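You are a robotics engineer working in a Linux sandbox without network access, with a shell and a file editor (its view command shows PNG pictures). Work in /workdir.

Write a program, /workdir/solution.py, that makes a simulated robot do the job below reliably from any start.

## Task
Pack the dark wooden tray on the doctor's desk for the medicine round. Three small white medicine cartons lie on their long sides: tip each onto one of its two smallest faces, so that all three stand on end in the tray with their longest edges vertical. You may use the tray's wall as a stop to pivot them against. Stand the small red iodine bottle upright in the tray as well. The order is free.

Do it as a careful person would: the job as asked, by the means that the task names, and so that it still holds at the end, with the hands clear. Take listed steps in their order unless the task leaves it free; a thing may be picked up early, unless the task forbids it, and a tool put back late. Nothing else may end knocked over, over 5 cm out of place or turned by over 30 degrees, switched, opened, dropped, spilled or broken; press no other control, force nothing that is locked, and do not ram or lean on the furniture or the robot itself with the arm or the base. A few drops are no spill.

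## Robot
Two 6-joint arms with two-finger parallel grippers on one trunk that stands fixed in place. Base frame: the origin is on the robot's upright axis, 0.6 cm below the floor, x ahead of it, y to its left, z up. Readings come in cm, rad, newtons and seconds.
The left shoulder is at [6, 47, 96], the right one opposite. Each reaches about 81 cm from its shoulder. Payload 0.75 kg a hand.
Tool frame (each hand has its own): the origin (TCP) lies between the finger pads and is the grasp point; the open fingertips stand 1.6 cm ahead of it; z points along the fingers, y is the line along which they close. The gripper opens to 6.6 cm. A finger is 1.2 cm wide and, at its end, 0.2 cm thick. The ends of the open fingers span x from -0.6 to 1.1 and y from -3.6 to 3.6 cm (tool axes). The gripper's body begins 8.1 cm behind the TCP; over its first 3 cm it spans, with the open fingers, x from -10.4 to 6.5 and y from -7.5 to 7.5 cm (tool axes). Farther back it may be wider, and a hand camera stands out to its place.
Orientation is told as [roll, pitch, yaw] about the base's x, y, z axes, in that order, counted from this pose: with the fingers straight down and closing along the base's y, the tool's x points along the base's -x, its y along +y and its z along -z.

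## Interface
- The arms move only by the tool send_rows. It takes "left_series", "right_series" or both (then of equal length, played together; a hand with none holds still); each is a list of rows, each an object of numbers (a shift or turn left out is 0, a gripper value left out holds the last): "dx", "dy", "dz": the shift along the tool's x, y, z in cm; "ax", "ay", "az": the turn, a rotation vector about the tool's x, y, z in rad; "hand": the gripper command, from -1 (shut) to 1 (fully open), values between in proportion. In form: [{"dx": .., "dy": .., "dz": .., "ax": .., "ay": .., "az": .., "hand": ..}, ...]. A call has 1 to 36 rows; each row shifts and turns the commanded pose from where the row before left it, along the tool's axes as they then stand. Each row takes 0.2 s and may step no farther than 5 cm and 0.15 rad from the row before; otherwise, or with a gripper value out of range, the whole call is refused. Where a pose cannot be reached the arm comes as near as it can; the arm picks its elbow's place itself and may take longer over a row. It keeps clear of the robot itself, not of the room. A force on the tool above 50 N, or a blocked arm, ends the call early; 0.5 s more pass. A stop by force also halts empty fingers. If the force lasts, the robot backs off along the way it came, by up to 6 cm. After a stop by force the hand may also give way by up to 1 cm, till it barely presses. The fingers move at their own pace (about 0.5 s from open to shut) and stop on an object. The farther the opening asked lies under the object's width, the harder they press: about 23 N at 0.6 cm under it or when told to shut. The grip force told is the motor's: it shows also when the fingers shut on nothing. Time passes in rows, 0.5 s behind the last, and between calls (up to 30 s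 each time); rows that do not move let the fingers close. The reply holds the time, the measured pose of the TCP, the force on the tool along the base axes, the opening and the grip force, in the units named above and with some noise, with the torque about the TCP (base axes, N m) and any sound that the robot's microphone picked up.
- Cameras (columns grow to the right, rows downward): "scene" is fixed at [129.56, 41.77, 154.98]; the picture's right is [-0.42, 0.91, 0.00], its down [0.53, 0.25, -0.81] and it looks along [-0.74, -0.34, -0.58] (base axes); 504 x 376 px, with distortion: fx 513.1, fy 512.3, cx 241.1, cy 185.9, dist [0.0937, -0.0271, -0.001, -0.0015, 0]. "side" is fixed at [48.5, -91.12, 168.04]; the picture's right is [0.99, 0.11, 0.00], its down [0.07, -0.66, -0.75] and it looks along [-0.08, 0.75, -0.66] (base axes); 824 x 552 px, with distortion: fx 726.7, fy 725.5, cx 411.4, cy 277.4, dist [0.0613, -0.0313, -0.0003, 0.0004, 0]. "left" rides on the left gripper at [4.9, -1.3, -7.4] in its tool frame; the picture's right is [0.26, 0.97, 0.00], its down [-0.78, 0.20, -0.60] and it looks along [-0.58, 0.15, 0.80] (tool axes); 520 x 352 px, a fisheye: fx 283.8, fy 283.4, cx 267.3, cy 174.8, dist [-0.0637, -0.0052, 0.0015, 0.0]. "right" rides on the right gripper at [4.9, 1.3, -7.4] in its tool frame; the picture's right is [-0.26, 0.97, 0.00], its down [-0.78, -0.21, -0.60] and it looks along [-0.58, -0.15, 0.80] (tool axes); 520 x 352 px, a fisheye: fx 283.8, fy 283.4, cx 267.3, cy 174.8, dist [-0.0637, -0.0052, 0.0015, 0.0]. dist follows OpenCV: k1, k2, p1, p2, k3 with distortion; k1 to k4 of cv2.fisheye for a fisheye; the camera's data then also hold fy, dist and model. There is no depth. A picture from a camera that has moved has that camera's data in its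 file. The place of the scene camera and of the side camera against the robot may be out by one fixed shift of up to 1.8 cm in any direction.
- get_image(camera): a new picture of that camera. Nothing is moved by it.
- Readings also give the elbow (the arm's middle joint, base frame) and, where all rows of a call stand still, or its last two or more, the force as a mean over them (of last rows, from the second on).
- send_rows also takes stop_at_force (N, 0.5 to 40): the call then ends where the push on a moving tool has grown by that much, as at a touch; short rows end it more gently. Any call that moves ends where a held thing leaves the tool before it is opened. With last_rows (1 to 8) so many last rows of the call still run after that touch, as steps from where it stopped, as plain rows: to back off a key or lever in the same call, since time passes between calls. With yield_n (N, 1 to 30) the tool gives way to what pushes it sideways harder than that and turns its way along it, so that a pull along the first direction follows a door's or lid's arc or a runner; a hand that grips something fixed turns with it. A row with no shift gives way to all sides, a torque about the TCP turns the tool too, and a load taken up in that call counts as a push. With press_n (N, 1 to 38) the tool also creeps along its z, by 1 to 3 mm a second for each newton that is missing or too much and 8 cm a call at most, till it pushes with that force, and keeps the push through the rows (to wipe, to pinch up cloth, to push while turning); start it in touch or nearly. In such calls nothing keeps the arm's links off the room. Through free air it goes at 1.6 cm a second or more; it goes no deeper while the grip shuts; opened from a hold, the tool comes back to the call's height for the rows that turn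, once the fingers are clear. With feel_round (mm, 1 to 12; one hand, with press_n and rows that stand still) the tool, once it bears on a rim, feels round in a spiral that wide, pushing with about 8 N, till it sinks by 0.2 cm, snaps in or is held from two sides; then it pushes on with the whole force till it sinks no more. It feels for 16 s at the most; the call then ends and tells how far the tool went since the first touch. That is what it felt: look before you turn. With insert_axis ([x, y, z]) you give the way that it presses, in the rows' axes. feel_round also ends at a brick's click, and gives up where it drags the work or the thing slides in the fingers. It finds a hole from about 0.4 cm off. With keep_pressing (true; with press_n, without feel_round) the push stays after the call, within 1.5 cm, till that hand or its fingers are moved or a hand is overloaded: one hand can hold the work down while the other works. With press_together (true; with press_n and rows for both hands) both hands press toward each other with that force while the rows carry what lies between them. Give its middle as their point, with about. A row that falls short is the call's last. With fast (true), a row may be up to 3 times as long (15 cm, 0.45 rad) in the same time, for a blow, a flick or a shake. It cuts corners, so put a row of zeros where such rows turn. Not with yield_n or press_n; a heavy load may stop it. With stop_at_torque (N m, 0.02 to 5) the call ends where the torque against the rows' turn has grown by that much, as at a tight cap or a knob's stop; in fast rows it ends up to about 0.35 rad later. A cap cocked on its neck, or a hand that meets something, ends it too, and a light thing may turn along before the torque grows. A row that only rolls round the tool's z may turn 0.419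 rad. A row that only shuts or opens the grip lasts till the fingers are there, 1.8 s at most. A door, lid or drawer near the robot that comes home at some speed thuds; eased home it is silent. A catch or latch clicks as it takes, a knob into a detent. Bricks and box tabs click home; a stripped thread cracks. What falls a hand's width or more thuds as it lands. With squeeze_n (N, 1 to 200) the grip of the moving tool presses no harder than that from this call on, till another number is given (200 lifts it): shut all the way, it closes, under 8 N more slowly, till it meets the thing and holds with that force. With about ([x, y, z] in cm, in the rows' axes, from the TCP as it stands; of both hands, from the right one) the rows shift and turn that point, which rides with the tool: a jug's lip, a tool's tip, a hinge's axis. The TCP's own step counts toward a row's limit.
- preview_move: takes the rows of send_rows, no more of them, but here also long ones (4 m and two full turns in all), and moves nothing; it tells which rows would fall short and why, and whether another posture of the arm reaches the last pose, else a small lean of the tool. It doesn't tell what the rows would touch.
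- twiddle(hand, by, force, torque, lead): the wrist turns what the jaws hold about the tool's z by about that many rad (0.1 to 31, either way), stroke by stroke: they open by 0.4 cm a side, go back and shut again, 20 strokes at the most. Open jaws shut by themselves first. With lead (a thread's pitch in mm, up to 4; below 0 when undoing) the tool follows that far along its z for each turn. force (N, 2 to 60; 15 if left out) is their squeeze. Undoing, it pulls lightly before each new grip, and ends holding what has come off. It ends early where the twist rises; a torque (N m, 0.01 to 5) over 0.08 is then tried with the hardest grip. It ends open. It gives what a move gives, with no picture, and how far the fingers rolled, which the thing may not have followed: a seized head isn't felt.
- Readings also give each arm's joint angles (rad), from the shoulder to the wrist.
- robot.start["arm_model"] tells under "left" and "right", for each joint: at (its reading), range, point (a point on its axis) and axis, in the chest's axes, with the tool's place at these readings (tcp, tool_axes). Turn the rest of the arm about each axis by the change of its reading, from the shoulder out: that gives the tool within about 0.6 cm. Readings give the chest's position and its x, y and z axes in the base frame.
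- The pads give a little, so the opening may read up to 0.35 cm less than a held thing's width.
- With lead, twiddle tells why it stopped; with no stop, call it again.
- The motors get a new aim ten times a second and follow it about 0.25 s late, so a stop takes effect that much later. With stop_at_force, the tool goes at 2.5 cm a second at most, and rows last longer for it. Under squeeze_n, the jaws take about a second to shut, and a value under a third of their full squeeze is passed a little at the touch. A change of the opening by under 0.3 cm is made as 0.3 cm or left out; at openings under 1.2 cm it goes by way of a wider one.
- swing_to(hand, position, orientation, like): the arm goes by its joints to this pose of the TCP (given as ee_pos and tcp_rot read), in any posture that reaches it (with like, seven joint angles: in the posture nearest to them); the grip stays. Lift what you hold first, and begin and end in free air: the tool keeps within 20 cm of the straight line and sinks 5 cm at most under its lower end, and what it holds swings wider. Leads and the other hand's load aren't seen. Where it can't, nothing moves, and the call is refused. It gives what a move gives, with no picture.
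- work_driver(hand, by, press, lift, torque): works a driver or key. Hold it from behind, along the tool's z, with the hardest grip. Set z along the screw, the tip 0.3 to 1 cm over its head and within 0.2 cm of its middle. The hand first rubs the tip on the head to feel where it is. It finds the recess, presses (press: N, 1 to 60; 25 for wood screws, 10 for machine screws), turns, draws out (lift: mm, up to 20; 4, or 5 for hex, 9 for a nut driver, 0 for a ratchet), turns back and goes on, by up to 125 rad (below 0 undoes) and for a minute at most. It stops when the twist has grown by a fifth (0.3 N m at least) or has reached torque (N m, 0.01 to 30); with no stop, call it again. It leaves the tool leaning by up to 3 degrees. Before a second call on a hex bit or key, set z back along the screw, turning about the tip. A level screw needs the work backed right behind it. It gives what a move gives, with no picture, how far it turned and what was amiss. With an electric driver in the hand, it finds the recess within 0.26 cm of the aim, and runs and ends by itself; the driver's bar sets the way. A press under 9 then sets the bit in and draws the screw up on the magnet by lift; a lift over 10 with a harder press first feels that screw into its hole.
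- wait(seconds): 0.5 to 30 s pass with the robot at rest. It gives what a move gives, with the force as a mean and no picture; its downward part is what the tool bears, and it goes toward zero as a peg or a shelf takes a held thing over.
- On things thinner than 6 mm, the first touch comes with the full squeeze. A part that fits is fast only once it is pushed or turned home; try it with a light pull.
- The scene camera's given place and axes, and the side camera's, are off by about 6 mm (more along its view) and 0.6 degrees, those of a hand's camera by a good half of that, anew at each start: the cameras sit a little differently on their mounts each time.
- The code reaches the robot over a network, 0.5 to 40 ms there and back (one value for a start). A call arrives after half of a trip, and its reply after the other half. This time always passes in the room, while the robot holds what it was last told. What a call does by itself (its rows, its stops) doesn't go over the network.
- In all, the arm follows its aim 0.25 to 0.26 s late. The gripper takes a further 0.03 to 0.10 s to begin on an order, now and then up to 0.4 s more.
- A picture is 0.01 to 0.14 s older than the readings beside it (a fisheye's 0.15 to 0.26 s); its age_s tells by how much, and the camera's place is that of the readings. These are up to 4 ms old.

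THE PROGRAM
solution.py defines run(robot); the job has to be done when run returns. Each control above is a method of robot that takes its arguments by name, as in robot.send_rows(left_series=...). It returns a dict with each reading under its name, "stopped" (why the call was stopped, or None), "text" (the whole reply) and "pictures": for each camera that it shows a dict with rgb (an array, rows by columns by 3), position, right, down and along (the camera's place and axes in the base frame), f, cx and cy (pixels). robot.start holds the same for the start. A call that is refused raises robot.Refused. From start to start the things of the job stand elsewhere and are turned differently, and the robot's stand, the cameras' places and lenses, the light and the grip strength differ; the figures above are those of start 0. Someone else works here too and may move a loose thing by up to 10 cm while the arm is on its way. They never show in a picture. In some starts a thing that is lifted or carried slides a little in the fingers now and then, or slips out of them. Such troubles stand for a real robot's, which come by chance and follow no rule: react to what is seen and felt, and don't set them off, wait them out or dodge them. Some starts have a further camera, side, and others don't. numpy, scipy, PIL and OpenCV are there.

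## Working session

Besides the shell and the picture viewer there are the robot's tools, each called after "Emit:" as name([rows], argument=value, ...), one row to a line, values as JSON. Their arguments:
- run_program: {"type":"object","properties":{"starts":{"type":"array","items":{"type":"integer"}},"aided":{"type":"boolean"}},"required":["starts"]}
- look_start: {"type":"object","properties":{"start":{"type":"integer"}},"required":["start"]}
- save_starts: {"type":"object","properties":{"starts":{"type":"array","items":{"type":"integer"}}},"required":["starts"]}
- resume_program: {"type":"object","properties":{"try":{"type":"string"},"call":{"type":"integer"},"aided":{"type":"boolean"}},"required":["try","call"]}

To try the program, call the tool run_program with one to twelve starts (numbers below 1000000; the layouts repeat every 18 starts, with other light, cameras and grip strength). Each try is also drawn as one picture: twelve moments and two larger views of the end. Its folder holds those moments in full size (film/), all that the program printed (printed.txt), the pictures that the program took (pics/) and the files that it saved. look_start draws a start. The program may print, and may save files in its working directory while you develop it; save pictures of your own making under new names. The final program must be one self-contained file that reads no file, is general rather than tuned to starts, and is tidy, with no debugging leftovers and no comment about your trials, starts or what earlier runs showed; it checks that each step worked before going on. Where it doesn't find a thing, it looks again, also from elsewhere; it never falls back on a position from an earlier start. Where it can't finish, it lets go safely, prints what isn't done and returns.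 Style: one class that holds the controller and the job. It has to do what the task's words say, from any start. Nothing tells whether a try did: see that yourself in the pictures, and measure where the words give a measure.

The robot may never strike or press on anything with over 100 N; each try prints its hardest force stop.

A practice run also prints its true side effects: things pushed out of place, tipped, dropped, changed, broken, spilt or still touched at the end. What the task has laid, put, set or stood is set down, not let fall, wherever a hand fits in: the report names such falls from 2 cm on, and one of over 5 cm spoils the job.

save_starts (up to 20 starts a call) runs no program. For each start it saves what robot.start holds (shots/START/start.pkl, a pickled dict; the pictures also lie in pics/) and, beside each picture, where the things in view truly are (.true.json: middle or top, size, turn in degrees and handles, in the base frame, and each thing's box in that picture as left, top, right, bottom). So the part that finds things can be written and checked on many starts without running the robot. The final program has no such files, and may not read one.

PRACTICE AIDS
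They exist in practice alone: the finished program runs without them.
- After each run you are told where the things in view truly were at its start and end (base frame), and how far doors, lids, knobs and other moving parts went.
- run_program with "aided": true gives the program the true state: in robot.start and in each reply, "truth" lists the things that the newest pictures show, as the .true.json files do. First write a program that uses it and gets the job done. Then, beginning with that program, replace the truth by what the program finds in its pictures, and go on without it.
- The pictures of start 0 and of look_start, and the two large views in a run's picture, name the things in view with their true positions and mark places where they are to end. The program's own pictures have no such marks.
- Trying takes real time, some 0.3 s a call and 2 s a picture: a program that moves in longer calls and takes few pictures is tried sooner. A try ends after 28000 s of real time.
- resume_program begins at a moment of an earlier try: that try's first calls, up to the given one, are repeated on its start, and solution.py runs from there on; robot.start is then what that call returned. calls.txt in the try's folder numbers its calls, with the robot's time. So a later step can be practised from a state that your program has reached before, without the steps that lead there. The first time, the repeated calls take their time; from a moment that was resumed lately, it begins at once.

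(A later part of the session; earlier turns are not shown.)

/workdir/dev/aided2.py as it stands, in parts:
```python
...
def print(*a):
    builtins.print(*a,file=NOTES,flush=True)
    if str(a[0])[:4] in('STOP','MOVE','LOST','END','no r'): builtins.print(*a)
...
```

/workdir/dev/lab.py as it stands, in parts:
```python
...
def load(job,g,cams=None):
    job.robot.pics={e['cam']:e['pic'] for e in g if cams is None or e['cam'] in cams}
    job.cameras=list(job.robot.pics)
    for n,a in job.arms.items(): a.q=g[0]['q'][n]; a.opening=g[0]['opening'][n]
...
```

View /workdir/runs/014_start15/film.png

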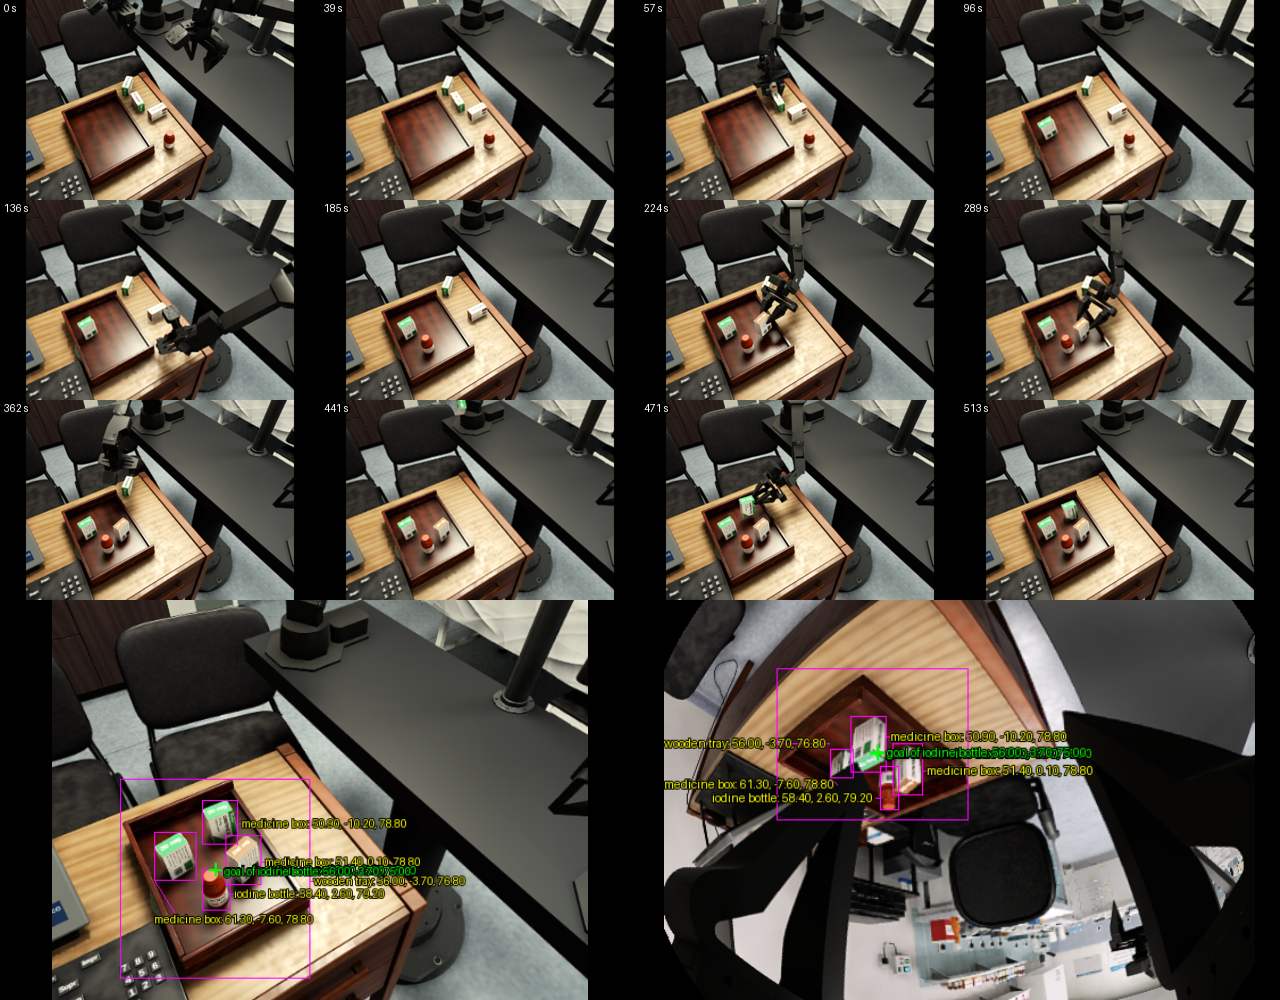

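Emit:
run_program(starts=[7,31,29,3,26,42,43,44], aided=true)

```text
start 7: the program ran to its end; ended at 339 s after 228 calls; force stops 0; side effects: none; picture: runs/015_start7/film.png
truly, at the start (base frame, cm): medicine box middle [35.2, -17.8, 77.5], turned -122.0 degrees; wooden tray middle [52.7, 4.6, 78.2], turned -83.0 degrees; medicine box middle [31.4, -5.2, 77.5], turned -54.0 degrees; medicine box middle [34.1, 5.1, 77.5], turned -53.0 degrees; iodine bottle middle [28.0, 15.4, 79.2], turned 120.0 degrees; wooden tray top [52.7, 4.6, 76.3], turned -83.0 degrees; mouse mat middle [53.9, 5.4, 75.1], turned -153.0 degrees; desk upper drawer middle [42.7, 12.5, 60.3], slid to 0.0 (shut 0.0, open 33.0); keyboard nine key middle [66.7, 16.5, 76.8], slid to -0.0 (shut 0.0, open 0.2); keyboard six key middle [66.5, 18.6, 76.7], slid to -0.0 (shut 0.0, open 0.2); keyboard three key middle [66.3, 20.7, 76.6], slid to -0.0 (shut 0.0, open 0.2); keyboard eight key middle [68.8, 16.7, 76.8], slid to -0.0 (shut 0.0, open 0.2); keyboard five key middle [68.6, 18.8, 76.7], slid to -0.0 (shut 0.0, open 0.2); keyboard two key middle [68.4, 20.8, 76.6], slid to -0.0 (shut 0.0, open 0.2); keyboard seven key middle [70.9, 16.9, 76.8], slid to -0.0 (shut 0.0, open 0.2); keyboard four key middle [70.7, 18.9, 76.7], slid to -0.0 (shut 0.0, open 0.2)
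truly, at the end (base frame, cm): medicine box middle [54.2, 8.3, 80.2], turned -3.0 degrees; wooden tray middle [52.7, 4.6, 78.2], turned -83.0 degrees; medicine box middle [58.8, -1.6, 80.2], turned 177.0 degrees; medicine box middle [48.4, 0.8, 80.2], turned 177.0 degrees; iodine bottle middle [46.9, 10.2, 80.5], turned -177.0 degrees; wooden tray top [52.7, 4.6, 76.3], turned -83.0 degrees
truly, parts that move: desk upper drawer slides from 0 (shut) to 330 (open) mm: 0 at the start, 0 to 0 on the way, 0 at the end; keyboard nine key slides from 0 (shut) to 2 (open) mm: -0 at the start, -0 to -0 on the way, -0 at the end; keyboard six key slides from 0 (shut) to 2 (open) mm: -0 at the start, -0 to -0 on the way, -0 at the end; keyboard three key slides from 0 (shut) to 2 (open) mm: -0 at the start, -0 to -0 on the way, -0 at the end; keyboard eight key slides from 0 (shut) to 2 (open) mm: -0 at the start, -0 to -0 on the way, -0 at the end; keyboard five key slides from 0 (shut) to 2 (open) mm: -0 at the start, -0 to -0 on the way, -0 at the end; keyboard two key slides from 0 (shut) to 2 (open) mm: -0 at the start, -0 to -0 on the way, -0 at the end; keyboard seven key slides from 0 (shut) to 2 (open) mm: -0 at the start, -0 to -0 on the way, -0 at the end
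All three cartons and the bottle stand in the tray.

start 31: the program ran to its end; ended at 351 s after 222 calls; force stops 0; side effects: none; picture: runs/015_start31/film.png
truly, at the start (base frame, cm): medicine box middle [37.4, -21.5, 77.2], turned -163.0 degrees; wooden tray middle [58.7, -1.3, 77.8], turned -94.0 degrees; medicine box middle [34.6, -1.1, 77.2], turned 86.0 degrees; medicine box middle [38.4, 7.6, 77.2], turned 160.0 degrees; iodine bottle middle [51.0, 20.2, 78.9], turned -102.0 degrees; wooden tray top [58.7, -1.3, 76.0], turned -94.0 degrees; mouse mat middle [60.0, -0.7, 74.8], turned -164.0 degrees
truly, at the end (base frame, cm): medicine box middle [53.3, -7.8, 79.8], turned -25.0 degrees; wooden tray middle [58.7, -1.3, 77.8], turned -94.0 degrees; medicine box middle [63.8, -5.1, 79.8], turned -25.0 degrees; medicine box middle [61.5, 5.5, 79.8], turned 155.0 degrees; iodine bottle middle [54.3, 5.9, 80.2], turned -18.0 degrees; wooden tray top [58.7, -1.3, 76.0], turned -94.0 degrees
truly, parts that move: desk upper drawer slides from 0 (shut) to 330 (open) mm: 0 at the start, 0 to 0 on the way, 0 at the end; keyboard nine key slides from 0 (shut) to 2 (open) mm: -0 at the start, -0 to -0 on the way, -0 at the end; keyboard six key slides from 0 (shut) to 2 (open) mm: -0 at the start, -0 to -0 on the way, -0 at the end; keyboard three key slides from 0 (shut) to 2 (open) mm: -0 at the start, -0 to -0 on the way, -0 at the end; keyboard eight key slides from 0 (shut) to 2 (open) mm: -0 at the start, -0 to -0 on the way, -0 at the end; keyboard five key slides from 0 (shut) to 2 (open) mm: -0 at the start, -0 to -0 on the way, -0 at the end; desk lower drawer slides from 0 (shut) to 330 (open) mm: 0 at the start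, 0 to 0 on the way, 0 at the end; keyboard seven key slides from 0 (shut) to 2 (open) mm: -0 at the start, -0 to -0 on the way, -0 at the end
All three cartons and the bottle stand in the tray.

start 29: the program ran to its end; ended at 397 s after 249 calls; force stops 0; side effects: none; picture: runs/015_start29/film.png
truly, at the start (base frame, cm): medicine box middle [28.2, -18.5, 76.6], turned 16.0 degrees; wooden tray middle [51.7, -5.4, 77.3], turned -94.0 degrees; medicine box middle [33.6, -6.1, 76.6], turned 74.0 degrees; medicine box middle [27.9, 0.8, 76.6], turned 96.0 degrees; iodine bottle middle [36.7, 18.3, 78.3], turned -70.0 degrees; wooden tray top [51.7, -5.4, 75.4], turned -94.0 degrees; mouse mat middle [53.1, -4.9, 74.2], turned -164.0 degrees; desk upper drawer middle [43.4, 4.2, 59.4], slid to 0.0 (shut 0.0, open 33.0); keyboard nine key middle [67.7, 3.6, 75.9], slid to -0.0 (shut 0.0, open 0.2); keyboard six key middle [67.9, 5.7, 75.8], slid to -0.0 (shut 0.0, open 0.2); keyboard three key middle [68.1, 7.8, 75.7], slid to -0.0 (shut 0.0, open 0.2); keyboard eight key middle [69.8, 3.4, 75.9], slid to -0.0 (shut 0.0, open 0.2); keyboard five key middle [70.0, 5.5, 75.8], slid to -0.0 (shut 0.0, open 0.2); keyboard two key middle [70.2, 7.6, 75.7], slid to -0.0 (shut 0.0, open 0.2); keyboard seven key middle [71.9, 3.2, 75.9], slid to -0.0 (shut 0.0, open 0.2); keyboard four key middle [72.1, 5.3, 75.8], slid to -0.0 (shut 0.0, open 0.2)
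truly, at the end (base frame, cm): medicine box middle [56.7, -12.6, 79.3], turned 155.0 degrees; wooden tray middle [51.7, -5.4, 77.3], turned -94.0 degrees; medicine box middle [57.6, -2.4, 79.3], turned -25.0 degrees; medicine box middle [46.6, -8.5, 79.3], turned -25.0 degrees; iodine bottle middle [50.9, 1.7, 79.6], turned -20.0 degrees; wooden tray top [51.7, -5.4, 75.4], turned -94.0 degrees
truly, parts that move: desk upper drawer slides from 0 (shut) to 330 (open) mm: 0 at the start, 0 to 0 on the way, 0 at the end; keyboard nine key slides from 0 (shut) to 2 (open) mm: -0 at the start, -0 to -0 on the way, -0 at the end; keyboard six key slides from 0 (shut) to 2 (open) mm: -0 at the start, -0 to -0 on the way, -0 at the end; keyboard three key slides from 0 (shut) to 2 (open) mm: -0 at the start, -0 to -0 on the way, -0 at the end; keyboard eight key slides from 0 (shut) to 2 (open) mm: -0 at the start, -0 to -0 on the way, -0 at the end; keyboard five key slides from 0 (shut) to 2 (open) mm: -0 at the start, -0 to -0 on the way, -0 at the end; keyboard two key slides from 0 (shut) to 2 (open) mm: -0 at the start, -0 to -0 on the way, -0 at the end; keyboard seven key slides from 0 (shut) to 2 (open) mm: -0 at the start, -0 to -0 on the way, -0 at the end
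!changed 1 by [0.0 0.0 0.0] 0.0 bel 0.01 err [-3.3 -5.0 -0.0] tilt 0 h 5.0 foot 0.0
!pick failed 6.6
!slid [-0.6 -0.0  0.7] [  0.8 -13.1   0.7]
All three cartons and the bottle stand in the tray.

start 3: the program ran to its end; ended at 376 s after 243 calls; force stops 0; side effects: none; picture: runs/015_start3/film.png
truly, at the start (base frame, cm): medicine box middle [31.6, -20.2, 76.9], turned 143.0 degrees; wooden tray middle [49.9, 1.0, 77.6], turned -92.0 degrees; medicine box middle [29.6, -0.8, 76.9], turned -46.0 degrees; medicine box middle [25.6, 16.0, 76.9], turned 95.0 degrees; iodine bottle middle [28.8, 23.3, 78.7], turned 178.0 degrees; wooden tray top [49.9, 1.0, 75.7], turned -92.0 degrees; mouse mat middle [51.2, 1.6, 74.5], turned -162.0 degrees
truly, at the end (base frame, cm): medicine box middle [55.4, -5.9, 79.6], turned -16.0 degrees; wooden tray middle [49.9, 1.0, 77.6], turned -92.0 degrees; medicine box middle [55.6, 4.2, 79.6], turned 164.0 degrees; medicine box middle [45.1, -2.5, 79.6], turned -16.0 degrees; iodine bottle middle [45.3, 7.6, 79.9], turned -103.0 degrees; wooden tray top [49.9, 1.0, 75.7], turned -92.0 degrees
truly, parts that move: desk upper drawer slides from 0 (shut) to 330 (open) mm: 0 at the start, 0 to 0 on the way, 0 at the end; keyboard nine key slides from 0 (shut) to 2 (open) mm: -0 at the start, -0 to -0 on the way, -0 at the end; keyboard eight key slides from 0 (shut) to 2 (open) mm: -0 at the start, -0 to -0 on the way, -0 at the end; keyboard six key slides from 0 (shut) to 2 (open) mm: -0 at the start, -0 to -0 on the way, -0 at the end; keyboard seven key slides from 0 (shut) to 2 (open) mm: -0 at the start, -0 to -0 on the way, -0 at the end; keyboard five key slides from 0 (shut) to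 2 (open) mm: -0 at the start, -0 to -0 on the way, -0 at the end; keyboard print key slides from 0 (shut) to 2 (open) mm: -0 at the start, -0 to -0 on the way, -0 at the end; keyboard three key slides from 0 (shut) to 2 (open) mm: -0 at the start, -0 to -0 on the way, -0 at the end
!slid [-0.1 -0.2  1.2] [0.2 5.6 1.1]
!changed 1 by [0.0 0.0 0.0] 0.0 bel 0.10 err [-1.8 -8.7  0.1] tilt 0 h 5.0 foot 0.0
!pick failed 6.6
All three cartons and the bottle stand in the tray.

start 26: the program ran to its end; ended at 410 s after 249 calls; force stops 0; side effects: top iodine tipped; top iodine was dropped, not set down; iodine bottle was let fall 14 cm into its place; picture: runs/015_start26/film.png
truly, at the start (base frame, cm): medicine box middle [38.4, -21.6, 76.9], turned -176.0 degrees; wooden tray middle [58.2, -8.4, 77.6], turned -96.0 degrees; medicine box middle [38.4, -12.7, 76.9], turned 5.0 degrees; medicine box middle [37.6, -2.1, 76.9], turned 38.0 degrees; iodine bottle middle [41.8, 7.3, 78.7], turned 127.0 degrees; wooden tray top [58.2, -8.4, 75.8], turned -96.0 degrees; mouse mat middle [59.6, -7.9, 74.6], turned -166.0 degrees
truly, at the end (base frame, cm): medicine box middle [53.1, -10.1, 79.6], turned 155.0 degrees; wooden tray middle [58.2, -8.4, 77.6], turned -96.0 degrees; medicine box middle [63.5, -15.2, 79.6], turned -25.0 degrees; medicine box middle [60.8, -4.6, 79.6], turned -25.0 degrees; iodine bottle middle [57.8, -0.9, 77.7], turned 132.0 degrees; wooden tray top [58.2, -8.4, 75.8], turned -96.0 degrees
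truly, parts that move: desk upper drawer slides from 0 (shut) to 330 (open) mm: 0 at the start, 0 to 0 on the way, 0 at the end; keyboard nine key slides from 0 (shut) to 2 (open) mm: -0 at the start, -0 to -0 on the way, -0 at the end; keyboard six key slides from 0 (shut) to 2 (open) mm: -0 at the start, -0 to -0 on the way, -0 at the end; keyboard three key slides from 0 (shut) to 2 (open) mm: -0 at the start, -0 to -0 on the way, -0 at the end; keyboard eight key slides from 0 (shut) to 2 (open) mm: -0 at the start, -0 to -0 on the way, -0 at the end; keyboard five key slides from 0 (shut) to 2 (open) mm: -0 at the start, -0 to -0 on the way, -0 at the end; keyboard two key slides from 0 (shut) to 2 (open) mm: -0 at the start, -0 to -0 on the way, -0 at the end; keyboard seven key slides from 0 (shut) to 2 (open) mm: -0 at the start, -0 to -0 on the way, -0 at the end
!stop stopped in row 10 (right hand): the held thing left the tool; the commanded pose is now the measured one [-0.0  4.0  0.0 -1.0  0.0 -0.0]
!slid [2.0 0.1 1.8] [-1.7 -8.0  0.8]
!stop stopped in row 11 (right hand): the held thing left the tool; the commanded pose is now the measured one [ 22.0 -13.0  24.0  48.0 -13.0 -96.0]
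!travel failed
!stop stopped in row 17 (right hand): the held thing left the tool; the commanded pose is now the measured one [ 19.0 -14.0  -9.0   3.0  29.0   3.0]
!travel failed
Not done: a bottle doesn't stand in the tray

start 42: the program ran to its end; ended at 349 s after 224 calls; force stops 0; side effects: none; picture: runs/015_start42/film.png
truly, at the start (base frame, cm): medicine box middle [42.3, -12.6, 76.7], turned 79.0 degrees; wooden tray middle [58.5, -2.3, 77.4], turned -95.0 degrees; medicine box middle [42.9, 0.9, 76.7], turned 63.0 degrees; medicine box middle [41.7, 11.4, 76.7], turned -144.0 degrees; iodine bottle middle [37.5, 20.3, 78.5], turned 8.0 degrees; wooden tray top [58.5, -2.3, 75.6], turned -95.0 degrees
truly, at the end (base frame, cm): medicine box middle [53.0, -8.4, 79.4], turned 159.0 degrees; wooden tray middle [58.6, -2.3, 77.4], turned -95.0 degrees; medicine box middle [63.6, -6.1, 79.4], turned -21.0 degrees; medicine box middle [61.1, 4.2, 79.4], turned 159.0 degrees; iodine bottle middle [54.3, 4.9, 79.8], turned 104.0 degrees; wooden tray top [58.6, -2.3, 75.6], turned -95.0 degrees
truly, parts that move: desk upper drawer slides from 0 (shut) to 330 (open) mm: 0 at the start, 0 to 0 on the way, 0 at the end; keyboard nine key slides from 0 (shut) to 2 (open) mm: -0 at the start, -0 to -0 on the way, -0 at the end; keyboard six key slides from 0 (shut) to 2 (open) mm: -0 at the start, -0 to -0 on the way, -0 at the end; keyboard three key slides from 0 (shut) to 2 (open) mm: -0 at the start, -0 to -0 on the way, -0 at the end; keyboard eight key slides from 0 (shut) to 2 (open) mm: -0 at the start, -0 to -0 on the way, -0 at the end; keyboard five key slides from 0 (shut) to 2 (open) mm: -0 at the start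, -0 to -0 on the way, -0 at the end; keyboard two key slides from 0 (shut) to 2 (open) mm: -0 at the start, -0 to -0 on the way, -0 at the end; keyboard seven key slides from 0 (shut) to 2 (open) mm: -0 at the start, -0 to -0 on the way, -0 at the end
All three cartons and the bottle stand in the tray.

start 43: the program ran to its end; ended at 371 s after 238 calls; force stops 0; side effects: none; picture: runs/015_start43/film.png
truly, at the start (base frame, cm): medicine box middle [35.2, -17.8, 77.5], turned -122.0 degrees; wooden tray middle [52.7, 4.6, 78.2], turned -83.0 degrees; medicine box middle [31.4, -5.2, 77.5], turned -54.0 degrees; medicine box middle [34.1, 5.1, 77.5], turned -53.0 degrees; iodine bottle middle [28.0, 15.4, 79.2], turned 120.0 degrees; wooden tray top [52.7, 4.6, 76.3], turned -83.0 degrees; mouse mat middle [53.9, 5.4, 75.1], turned -153.0 degrees; keyboard six key middle [66.5, 18.6, 76.7], slid to -0.0 (shut 0.0, open 0.2); keyboard three key middle [66.3, 20.7, 76.6], slid to -0.0 (shut 0.0, open 0.2); keyboard nine key middle [66.7, 16.5, 76.8], slid to -0.0 (shut 0.0, open 0.2); keyboard five key middle [68.6, 18.8, 76.7], slid to -0.0 (shut 0.0, open 0.2); keyboard two key middle [68.4, 20.8, 76.6], slid to -0.0 (shut 0.0, open 0.2); keyboard eight key middle [68.8, 16.7, 76.8], slid to -0.0 (shut 0.0, open 0.2); desk upper drawer middle [42.7, 12.5, 60.3], slid to 0.0 (shut 0.0, open 33.0); keyboard four key middle [70.7, 18.9, 76.7], slid to -0.0 (shut 0.0, open 0.2); keyboard one key middle [70.5, 21.0, 76.6], slid to -0.0 (shut 0.0, open 0.2)
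truly, at the end (base frame, cm): medicine box middle [54.4, 8.2, 80.2], turned -4.0 degrees; wooden tray middle [52.7, 4.7, 78.2], turned -83.0 degrees; medicine box middle [59.1, -1.6, 80.2], turned -4.0 degrees; medicine box middle [48.3, 0.6, 80.2], turned 176.0 degrees; iodine bottle middle [47.2, 10.6, 80.5], turned -179.0 degrees; wooden tray top [52.7, 4.7, 76.3], turned -83.0 degrees
truly, parts that move: keyboard six key slides from 0 (shut) to 2 (open) mm: -0 at the start, -0 to -0 on the way, -0 at the end; keyboard three key slides from 0 (shut) to 2 (open) mm: -0 at the start, -0 to -0 on the way, -0 at the end; keyboard nine key slides from 0 (shut) to 2 (open) mm: -0 at the start, -0 to -0 on the way, -0 at the end; keyboard five key slides from 0 (shut) to 2 (open) mm: -0 at the start, -0 to -0 on the way, -0 at the end; keyboard two key slides from 0 (shut) to 2 (open) mm: -0 at the start, -0 to -0 on the way, -0 at the end; keyboard eight key slides from 0 (shut) to 2 (open) mm: -0 at the start, -0 to -0 on the way, -0 at the end; desk upper drawer slides from 0 (shut) to 330 (open) mm: 0 at the start, 0 to 0 on the way, 0 at the end; keyboard four key slides from 0 (shut) to 2 (open) mm: -0 at the start, -0 to -0 on the way, -0 at the end
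!changed 4 by [0.0 0.0 0.0] 0.0 bel 0.00 err [-4.1  4.7 -0.0] tilt 0 h 5.0 foot 0.0
!pick failed 6.59
All three cartons and the bottle stand in the tray.

start 44: the program ran to its end; ended at 346 s after 221 calls; force stops 0; side effects: none; picture: runs/015_start44/film.png
truly, at the start (base frame, cm): medicine box middle [38.4, -21.6, 76.9], turned -176.0 degrees; wooden tray middle [58.2, -8.4, 77.6], turned -96.0 degrees; medicine box middle [38.4, -12.7, 76.9], turned 5.0 degrees; medicine box middle [37.6, -2.1, 76.9], turned 38.0 degrees; iodine bottle middle [41.8, 7.3, 78.7], turned 127.0 degrees; wooden tray top [58.2, -8.4, 75.8], turned -96.0 degrees; mouse mat middle [59.6, -7.9, 74.6], turned -166.0 degrees
truly, at the end (base frame, cm): medicine box middle [60.3, -8.5, 79.6], turned -130.0 degrees; wooden tray middle [58.2, -8.4, 77.6], turned -96.0 degrees; medicine box middle [52.5, -14.7, 79.6], turned 50.0 degrees; medicine box middle [54.0, -0.7, 79.6], turned 50.0 degrees; iodine bottle middle [63.0, -15.9, 80.0], turned 44.0 degrees; wooden tray top [58.2, -8.4, 75.8], turned -96.0 degrees
truly, parts that move: desk upper drawer slides from 0 (shut) to 330 (open) mm: 0 at the start, 0 to 0 on the way, 0 at the end; keyboard nine key slides from 0 (shut) to 2 (open) mm: -0 at the start, -0 to -0 on the way, -0 at the end; keyboard six key slides from 0 (shut) to 2 (open) mm: -0 at the start, -0 to -0 on the way, -0 at the end; keyboard three key slides from 0 (shut) to 2 (open) mm: -0 at the start, -0 to -0 on the way, -0 at the end; keyboard eight key slides from 0 (shut) to 2 (open) mm: -0 at the start, -0 to -0 on the way, -0 at the end; keyboard five key slides from 0 (shut) to 2 (open) mm: -0 at the start, -0 to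 -0 on the way, -0 at the end; keyboard two key slides from 0 (shut) to 2 (open) mm: -0 at the start, -0 to -0 on the way, -0 at the end; keyboard seven key slides from 0 (shut) to 2 (open) mm: -0 at the start, -0 to -0 on the way, -0 at the end
All three cartons and the bottle stand in the tray.
```

```bash
cd /workdir/runs; du -sh 01[345]* | tr '\n' ' '
```

```text
64M	013_start40 61M	013_start41 71M	014_start13 87M	014_start15 64M	014_start21 61M	014_start22 83M	014_start25 64M	014_start5 69M	015_start26 71M	015_start29 74M	015_start3 63M	015_start31 64M	015_start42 69M	015_start43 59M	015_start44 64M	015_start7 
```

```bash
cd /workdir/runs; cat 015_start26/notes.txt | cut -c1-190
```

```text
[18] survey 8s [58.0 -8.4 75.0]
[18]      carton side [-19.2  -6.3] bel 0.52 err [0.1 0.1 0.0] tilt 0 h 5.0 foot 0.0
[18]      bottle end [-18.0  13.8] bel 0.52 err [-0.1 -0.1 -0.1] tilt 0 h 8.5 foot 0.0
[18]      carton side [-18.2 -15.3] bel 0.50 err [ 0.1 -0.1 -0.0] tilt 0 h 5.0 foot 0.0
[18]      carton side [-21.2   4.1] bel 0.49 err [-0.0 -0.0  0.0] tilt 0 h 5.0 foot 0.0
[18] plan 5s bottle end right held [0.3 0.0 0.4] open 6.6 endlean 35 m -0.0 room 1.7 [ 5.5 -7.0] head -1
[24]   track 4 by [-0.2 -0.2  0.2] 0.7 bel 0.50 0.42 0.29 0.49 0.37 0.45 err [-0.1 -0.0 -0.0] tilt 0 h 8.5 foot 0.0
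[25]     settle [0.1 0.2 0.1] 0.5
[26]     settle [ 0.0 -0.2 -0.1] 0.5
[27]   track 1 by [-0.1 -0.2 -0.0] 0.4 bel 0.49 err [-0.0 -0.0 -0.0] tilt 0 h 8.5 foot 0.0
[28]     settle [0.0 0.1 0.1] 0.2
[29]     settle [-0.0 -0.1 -0.1] 0.5
[30]   shut 3.72
[32] !stop stopped in row 10 (right hand): the held thing left the tool; the commanded pose is now the measured one [-0.0  4.0  0.0 -1.0  0.0 -0.0]
[34] !slid [2.0 0.1 1.8] [-1.7 -8.0  0.8]
[34] plan 2s bottle end right held [2.1 0.1 2.2] open 6.6 endlean 27 m -0.0 room 1.7 [ 5.5 -7.0] head -1
[35] !stop stopped in row 11 (right hand): the held thing left the tool; the commanded pose is now the measured one [ 22.0 -13.0  24.0  48.0 -13.0 -96.0]
[35] !travel failed
[53] survey 8s [58.0 -8.4 75.0]
[53]      carton side [-18.2 -15.3] bel 0.52 err [ 0.1 -0.1 -0.0] tilt 0 h 5.0 foot 0.0
[53]      carton side [-19.2  -6.4] bel 0.51 err [ 0.1 -0.0 -0.0] tilt 0 h 5.0 foot 0.0
[53]      carton side [-21.1   4.0] bel 0.47 err [-0.0 -0.1 -0.0] tilt 0 h 5.0 foot 0.0
[53]      bottle end [-15.1  10.6] bel 0.52 err [-0.0 -0.1 -0.0] tilt 0 h 8.5 foot 0.0
[53] plan 5s carton side right held [1.3 0.0 1.9] open 6.6 endlean 70 m 0.0 room 4.0 [ 5.5 -3.5] head 1
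[59]   track 4 by [0.1 0.2 0.6] 0.9 bel 0.54 0.48 0.36 0.34 0.51 0.39 err [-0.0 -0.1 -0.1] tilt 0 h 5.0 foot 0.0
[61]     settle [ 0.1 -0.1 -0.1] 0.8
[62]     settle [-0.0  0.1 -0.0] 0.2
[63]   track 1 by [-0.0  0.1 -0.0] 0.6 bel 0.30 err [ 0.0 -0.1 -0.1] tilt 0 h 5.0 foot 0.0
[63]     settle [-0.1  0.1 -0.1] 0.8
[65]     settle [-0.1  0.1  0.1] 0.2
[66]   shut 2.89
[70]   slide [-0.0  0.1 -0.0] [ 0.2  0.5 -0.0]
[70] plan 2s carton side right held [1.3 0.1 1.9] open 6.6 endlean 70 m 0.0 room 4.0 [2.0 3.5] head 68
[77]   slide [0.4 0.0 0.6] [-0.8 -3.2 -0.6]
[77]   track 4 by [-0.2 -0.2 -0.4] 1.3 bel 0.35 0.45 0.54 0.45 err [-0.0 -0.4 -0.8] tilt 93 h 8.1 foot 4.1
[78]     settle [ 0.1  0.0 -0.2] 0.8
[79]     settle [0.0 0.1 0.1] 0.6
[87]   lowered [ 0.1  0.2 -0.8] [0.6, -0.9, 11.7]
[106] survey 7s [57.8 -8.6 74.7]
[106]      carton end [2.1 3.9] bel 0.62 err [-0.0 -0.2 -0.1] tilt 90 h 7.8 foot 1.3
[106]      carton side [-19.2  -6.5] bel 0.57 err [ 0.1 -0.1 -0.0] tilt 0 h 5.0 foot 0.0
[106]      carton side [-18.3 -15.4] bel 0.56 err [ 0.0 -0.2  0.0] tilt 0 h 5.0 foot 0.0
[106]      bottle end [-15.1  10.6] bel 0.48 err [ 0.0 -0.1  0.0] tilt 0 h 8.5 foot 0.0
[106] plan 2s bottle end right held [0.3 0.0 0.4] open 6.6 endlean 35 m -0.2 room 1.2 [ 5.5 -7.0] head -1
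[112]   track 4 by [-0.4  0.1 -0.1] 0.4 bel 0.50 0.46 0.66 0.53 0.46 0.48 err [-0.1 -0.0  0.1] tilt 0 h 8.5 foot 0.0
[113]     settle [ 0.0 -0.1 -0.0] 0.5
[116]     settle [ 0.2 -0.2 -0.2] 0.8
[117]   track 1 by [-0.0  0.0  0.1] 0.4 bel 0.46 err [ 0.0 -0.0  0.2] tilt 0 h 8.5 foot 0.0
[117]     settle [ 0.1 -0.1 -0.2] 1.2
[118]     settle [-0.1 -0.3 -0.1] 0.7
[119]   shut 3.76
[123]   slide [ 0.0  0.0 -0.0] [ 0.1 -0.5  0.0]
[123] plan 1s bottle end right held [0.2 0.0 0.3] open 6.6 endlean 34 m -0.2 room 1.2 [ 5.5 -7.0] head -1
[124] !stop stopped in row 17 (right hand): the held thing left the tool; the commanded pose is now the measured one [ 19.0 -14.0  -9.0   3.0  29.0   3.0]
[124] !travel failed
[142] survey 8s [58.0 -8.4 75.0]
[142]      carton side [-19.2  -6.3] bel 0.56 err [0.0 0.0 0.1] tilt 0 h 5.0 foot 0.0
[142]      carton end [2.0 3.9] bel 0.55 err [-0.2 -0.1 -0.0] tilt 90 h 7.8 foot 1.3
[142]      bottle side [-1.3  7.5] bel 0.51 err [-0.2  0.1 -0.0] tilt 90 h 4.4 foot 1.1
[142]      carton side [-18.2 -15.3] bel 0.50 err [ 0.1 -0.1  0.0] tilt 0 h 5.0 foot 0.0
[142] plan 1s carton side right held [0.8 0.0 2.2] open 5.6 endlean 54 m 0.0 room 1.0 [ 5.5 -7.0] head -1
[148]   track 4 by [0.4 0.3 0.3] 0.7 bel 0.51 0.50 0.54 0.40 0.38 0.39 err [0.0 0.1 0.2] tilt 0 h 5.0 foot 0.0
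[151]     settle [-0.1 -0.0 -0.3] 0.5
[152]     settle [-0.0 -0.2 -0.2] 0.3
[153]   track 1 by [0.0 0.1 0.0] 0.4 bel 0.51 err [0.0 0.1 0.2] tilt 0 h 5.0 foot 0.0
[153]     settle [ 0.0 -0.1 -0.2] 0.3
[154]     settle [ 0.1 -0.0  0.0] 0.2
[155]   shut 2.89
[159]   slide [-0.0  0.0  0.0] [0.4 0.4 0.7]
[159] plan 1s carton side right held [0.7 0.0 2.2] open 5.6 endlean 55 m 0.0 room 1.0 [ 5.5 -7.0] head -1
[166]   slide [-0.2 -0.0  0.3] [-1.2 -4.0 -1.9]
[166]   track 4 by [-0.0 -0.4 -0.6] 1.3 bel 0.36 0.43 0.39 0.50 err [-0.3 -0.7 -0.8] tilt 94 h 8.2 foot 4.4
[168]     settle [0.0 0.2 0.2] 0.2
[169]     settle [0.0 0.1 0.1] 0.4
[176]   lowered [ 0.2  0.1 -0.7] [-2.0, -1.3, 7.5]
[195] survey 9s [58.0 -8.4 75.0]
[195]      carton end [ 5.9 -6.3] bel 0.68 err [-0.0 -0.0 -0.1] tilt 90 h 7.8 foot 1.3
[195]      carton side [-18.3 -15.3] bel 0.55 err [ 0.0 -0.1  0.0] tilt 0 h 5.0 foot 0.0
[195]      carton end [1.9 3.9] bel 0.56 err [-0.3 -0.1 -0.0] tilt 90 h 7.8 foot 1.3
[195]      bottle side [-1.4  7.5] bel 0.52 err [-0.2  0.1 -0.0] tilt 90 h 4.4 foot 1.1
[195] plan 0s carton side right held [-0.5  0.0  1.4] open 6.6 endlean 46 m 0.0 room 2.0 [-5.0 -3.5] head -8
[201]   track 4 by [ 0.2 -0.1 -0.0] 0.5 bel 0.56 0.46 0.62 0.58 0.42 0.36 err [-0.0 -0.1  0.0] tilt 0 h 5.0 foot 0.0
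[204]     settle [ 0.0  0.0 -0.1] 0.5
[205]     settle [ 0.1  0.1 -0.0] 0.2
[206]   track 1 by [0.0 0.0 0.1] 0.4 bel 0.48 err [ 0.0 -0.2  0.1] tilt 0 h 5.0 foot 0.0
[206]     settle [ 0.1  0.1 -0.0] 0.4
[207]     settle [ 0.1 -0.0  0.1] 0.2
[208]   shut 2.89
[212]   slide [-0.0 -0.0  0.0] [-0.0 -0.4 -0.3]
[212] plan 0s carton side right held [-0.6 -0.0  1.3] open 6.6 endlean 46 m 0.0 room 2.0 [-5.0 -3.5] head -8
[219]   slide [ 0.3 -0.1  0.1] [0.9 2.0 0.2]
[219]   track 4 by [ 0.1 -0.5 -0.2] 1.9 bel 0.36 0.48 0.45 0.36 err [-0.1 -1.2 -1.3] tilt 84 h 8.3 foot 4.2
[220]     settle [ 0.0 -0.1  0.0] 0.3
[221]     settle [0.1 0.2 0.1] 0.3
[230]   lowered [ 0.2  0.2 -1.3] [-7.2, -2.6, 12.2]
[249] survey 9s [57.9 -8.6 74.7]
[249]      carton end [-5.0 -2.3] bel 0.72 err [-0.1 -0.1  0.0] tilt 90 h 7.8 foot 1.3
[249]      carton end [ 5.9 -6.2] bel 0.69 err [-0.0 -0.0 -0.0] tilt 90 h 7.8 foot 1.3
[249]      carton end [1.9 3.9] bel 0.57 err [-0.3 -0.2  0.0] tilt 90 h 7.8 foot 1.3
[249]      bottle side [-1.4  7.5] bel 0.51 err [-0.2  0.1 -0.0] tilt 90 h 4.4 foot 1.1
```

View /workdir/runs/015_start26/film.png

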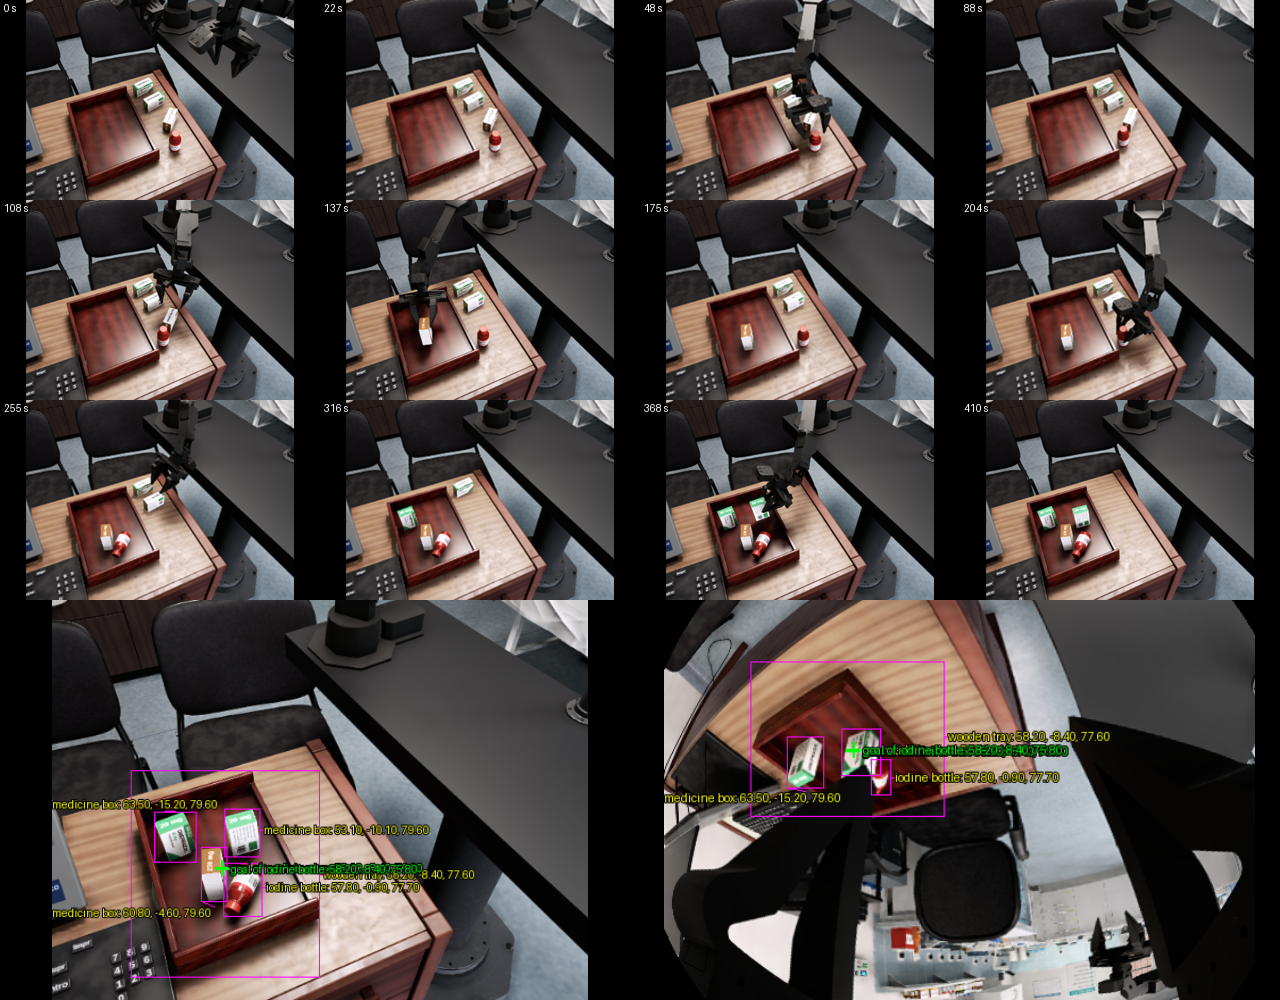

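```bash
cd /workdir/dev; cat > logs.py <<'E'
import pickle,glob,cv2,numpy as np
def getlog(run):
    d=glob.glob(f'/workdir/runs/{run}')[0]
    return [e for f in sorted(glob.glob(d+'/log0*.pkl')) for e in pickle.load(open(f,'rb'))]
def pic(r):
    (k,p),=r['pictures'].items(); return k,{**p,'rgb':cv2.imdecode(p['rgb'],1)}
E
python - <<'E'
from logs import *
L=getlog('015_start26')
for i in list(range(29,38))+list(range(118,127)):
    n,k,r=L[i]
    if n=='send_rows':
        rows=k.get('right_series') or k.get('left_series')
        print(i,len(rows),{a:b for a,b in k.items() if 'series' not in a},r['clock'],r['right_ee_pos'],r['right_opening'],r['right_gripper_force'],r['right_ft_force'],r['stopped'],[ (t['centre'],t['tilt']) for t in r['truth'] if t['name'][0]=='i'], [l for l in r['text'].split('\n') if 'sound' in l or 'heard' in l])
    else: print(i,k,r.get('clock'),[ (t['centre'],t['tilt']) for t in r['truth'] if t['name'][0]=='i'])
ims=[pic(L[i][2])[1]['rgb'][:,:,::-1] for i in (27,31,34,117,120,123)]
cv2.imwrite('../v/a.png',np.vstack([np.hstack(ims[:3]),np.hstack(ims[3:])]))
E
```

```text
29 6 {} 50.1 [42.17, 7.59, 79.66] 6.61 0.1 [-12.0, -16.7, 5.7] None [([41.8, 7.3, 78.7], 0)] []
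30 4 {'squeeze_n': 14.0} 52.6 [42.24, 7.76, 79.63] 3.72 12.1 [-6.8, -8.0, 3.6] None [([41.8, 7.3, 78.7], 0)] []
31 {'camera': 'right'} None [([41.8, 7.3, 78.7], 0)]
32 10 {} 55.8 [41.64, 7.5, 84.1] 2.39 13.2 [5.5, 6.2, 1.1] stopped in row 10 (right hand): the held thing left the tool; the commanded pose is now the measured one [([41.3, 8.0, 78.8], 1)] []
33 3 {} 57.0 [41.64, 7.5, 84.11] 2.39 12.9 [5.2, 6.5, 1.7] None [([41.3, 8.0, 78.8], 1)] []
34 {'camera': 'right'} None [([41.3, 8.0, 78.8], 1)]
35 26 {} 63.1 [48.62, -0.23, 86.78] 0.0 8.7 [-8.5, -8.6, -2.5] stopped in row 11 (right hand): the held thing left the tool; the commanded pose is now the measured one [([44.3, 3.8, 78.7], 0)] []
36 3 {} 64.3 [48.62, -0.23, 86.78] 0.0 8.1 [-8.0, -8.0, -2.8] None [([44.3, 3.8, 78.7], 0)] []
37 4 {} 65.6 [48.16, -0.08, 88.33] 0.0 8.6 [0.3, 1.4, -8.9] None [([44.3, 3.8, 78.7], 0)] []
118 6 {} 201.8 [44.22, 3.38, 79.08] 6.61 0.2 [-10.9, -19.9, 6.0] None [([44.3, 3.8, 78.7], 0)] []
119 4 {'squeeze_n': 14.0} 204.4 [44.44, 3.56, 79.14] 3.76 11.4 [-7.4, -12.0, 5.4] None [([44.3, 3.7, 78.7], 0)] []
120 {'camera': 'right'} None [([44.3, 3.7, 78.7], 0)]
121 10 {} 206.9 [44.09, 2.95, 83.38] 3.76 11.5 [1.2, 0.8, -9.5] None [([43.9, 3.1, 82.9], 2)] []
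122 3 {} 208.1 [44.08, 2.95, 83.38] 3.76 12.2 [0.9, -0.1, -10.2] None [([43.9, 3.1, 82.9], 2)] []
123 {'camera': 'right'} None [([43.9, 3.1, 82.9], 2)]
124 30 {} 214.6 [55.41, -8.53, 92.61] 0.0 18.7 [-4.2, -5.5, -2.9] stopped in row 17 (right hand): the held thing left the tool; the commanded pose is now the measured one [([57.8, -0.9, 77.7], 90)] ['heard: thud']
125 3 {} 215.8 [55.41, -8.53, 92.61] 0.0 19.5 [-5.4, -5.4, -2.1] None [([57.8, -0.9, 77.7], 90)] []
126 4 {} 217.1 [55.31, -8.5, 95.91] 0.0 19.4 [1.1, 0.9, -7.9] None [([57.8, -0.9, 77.7], 90)] []
```

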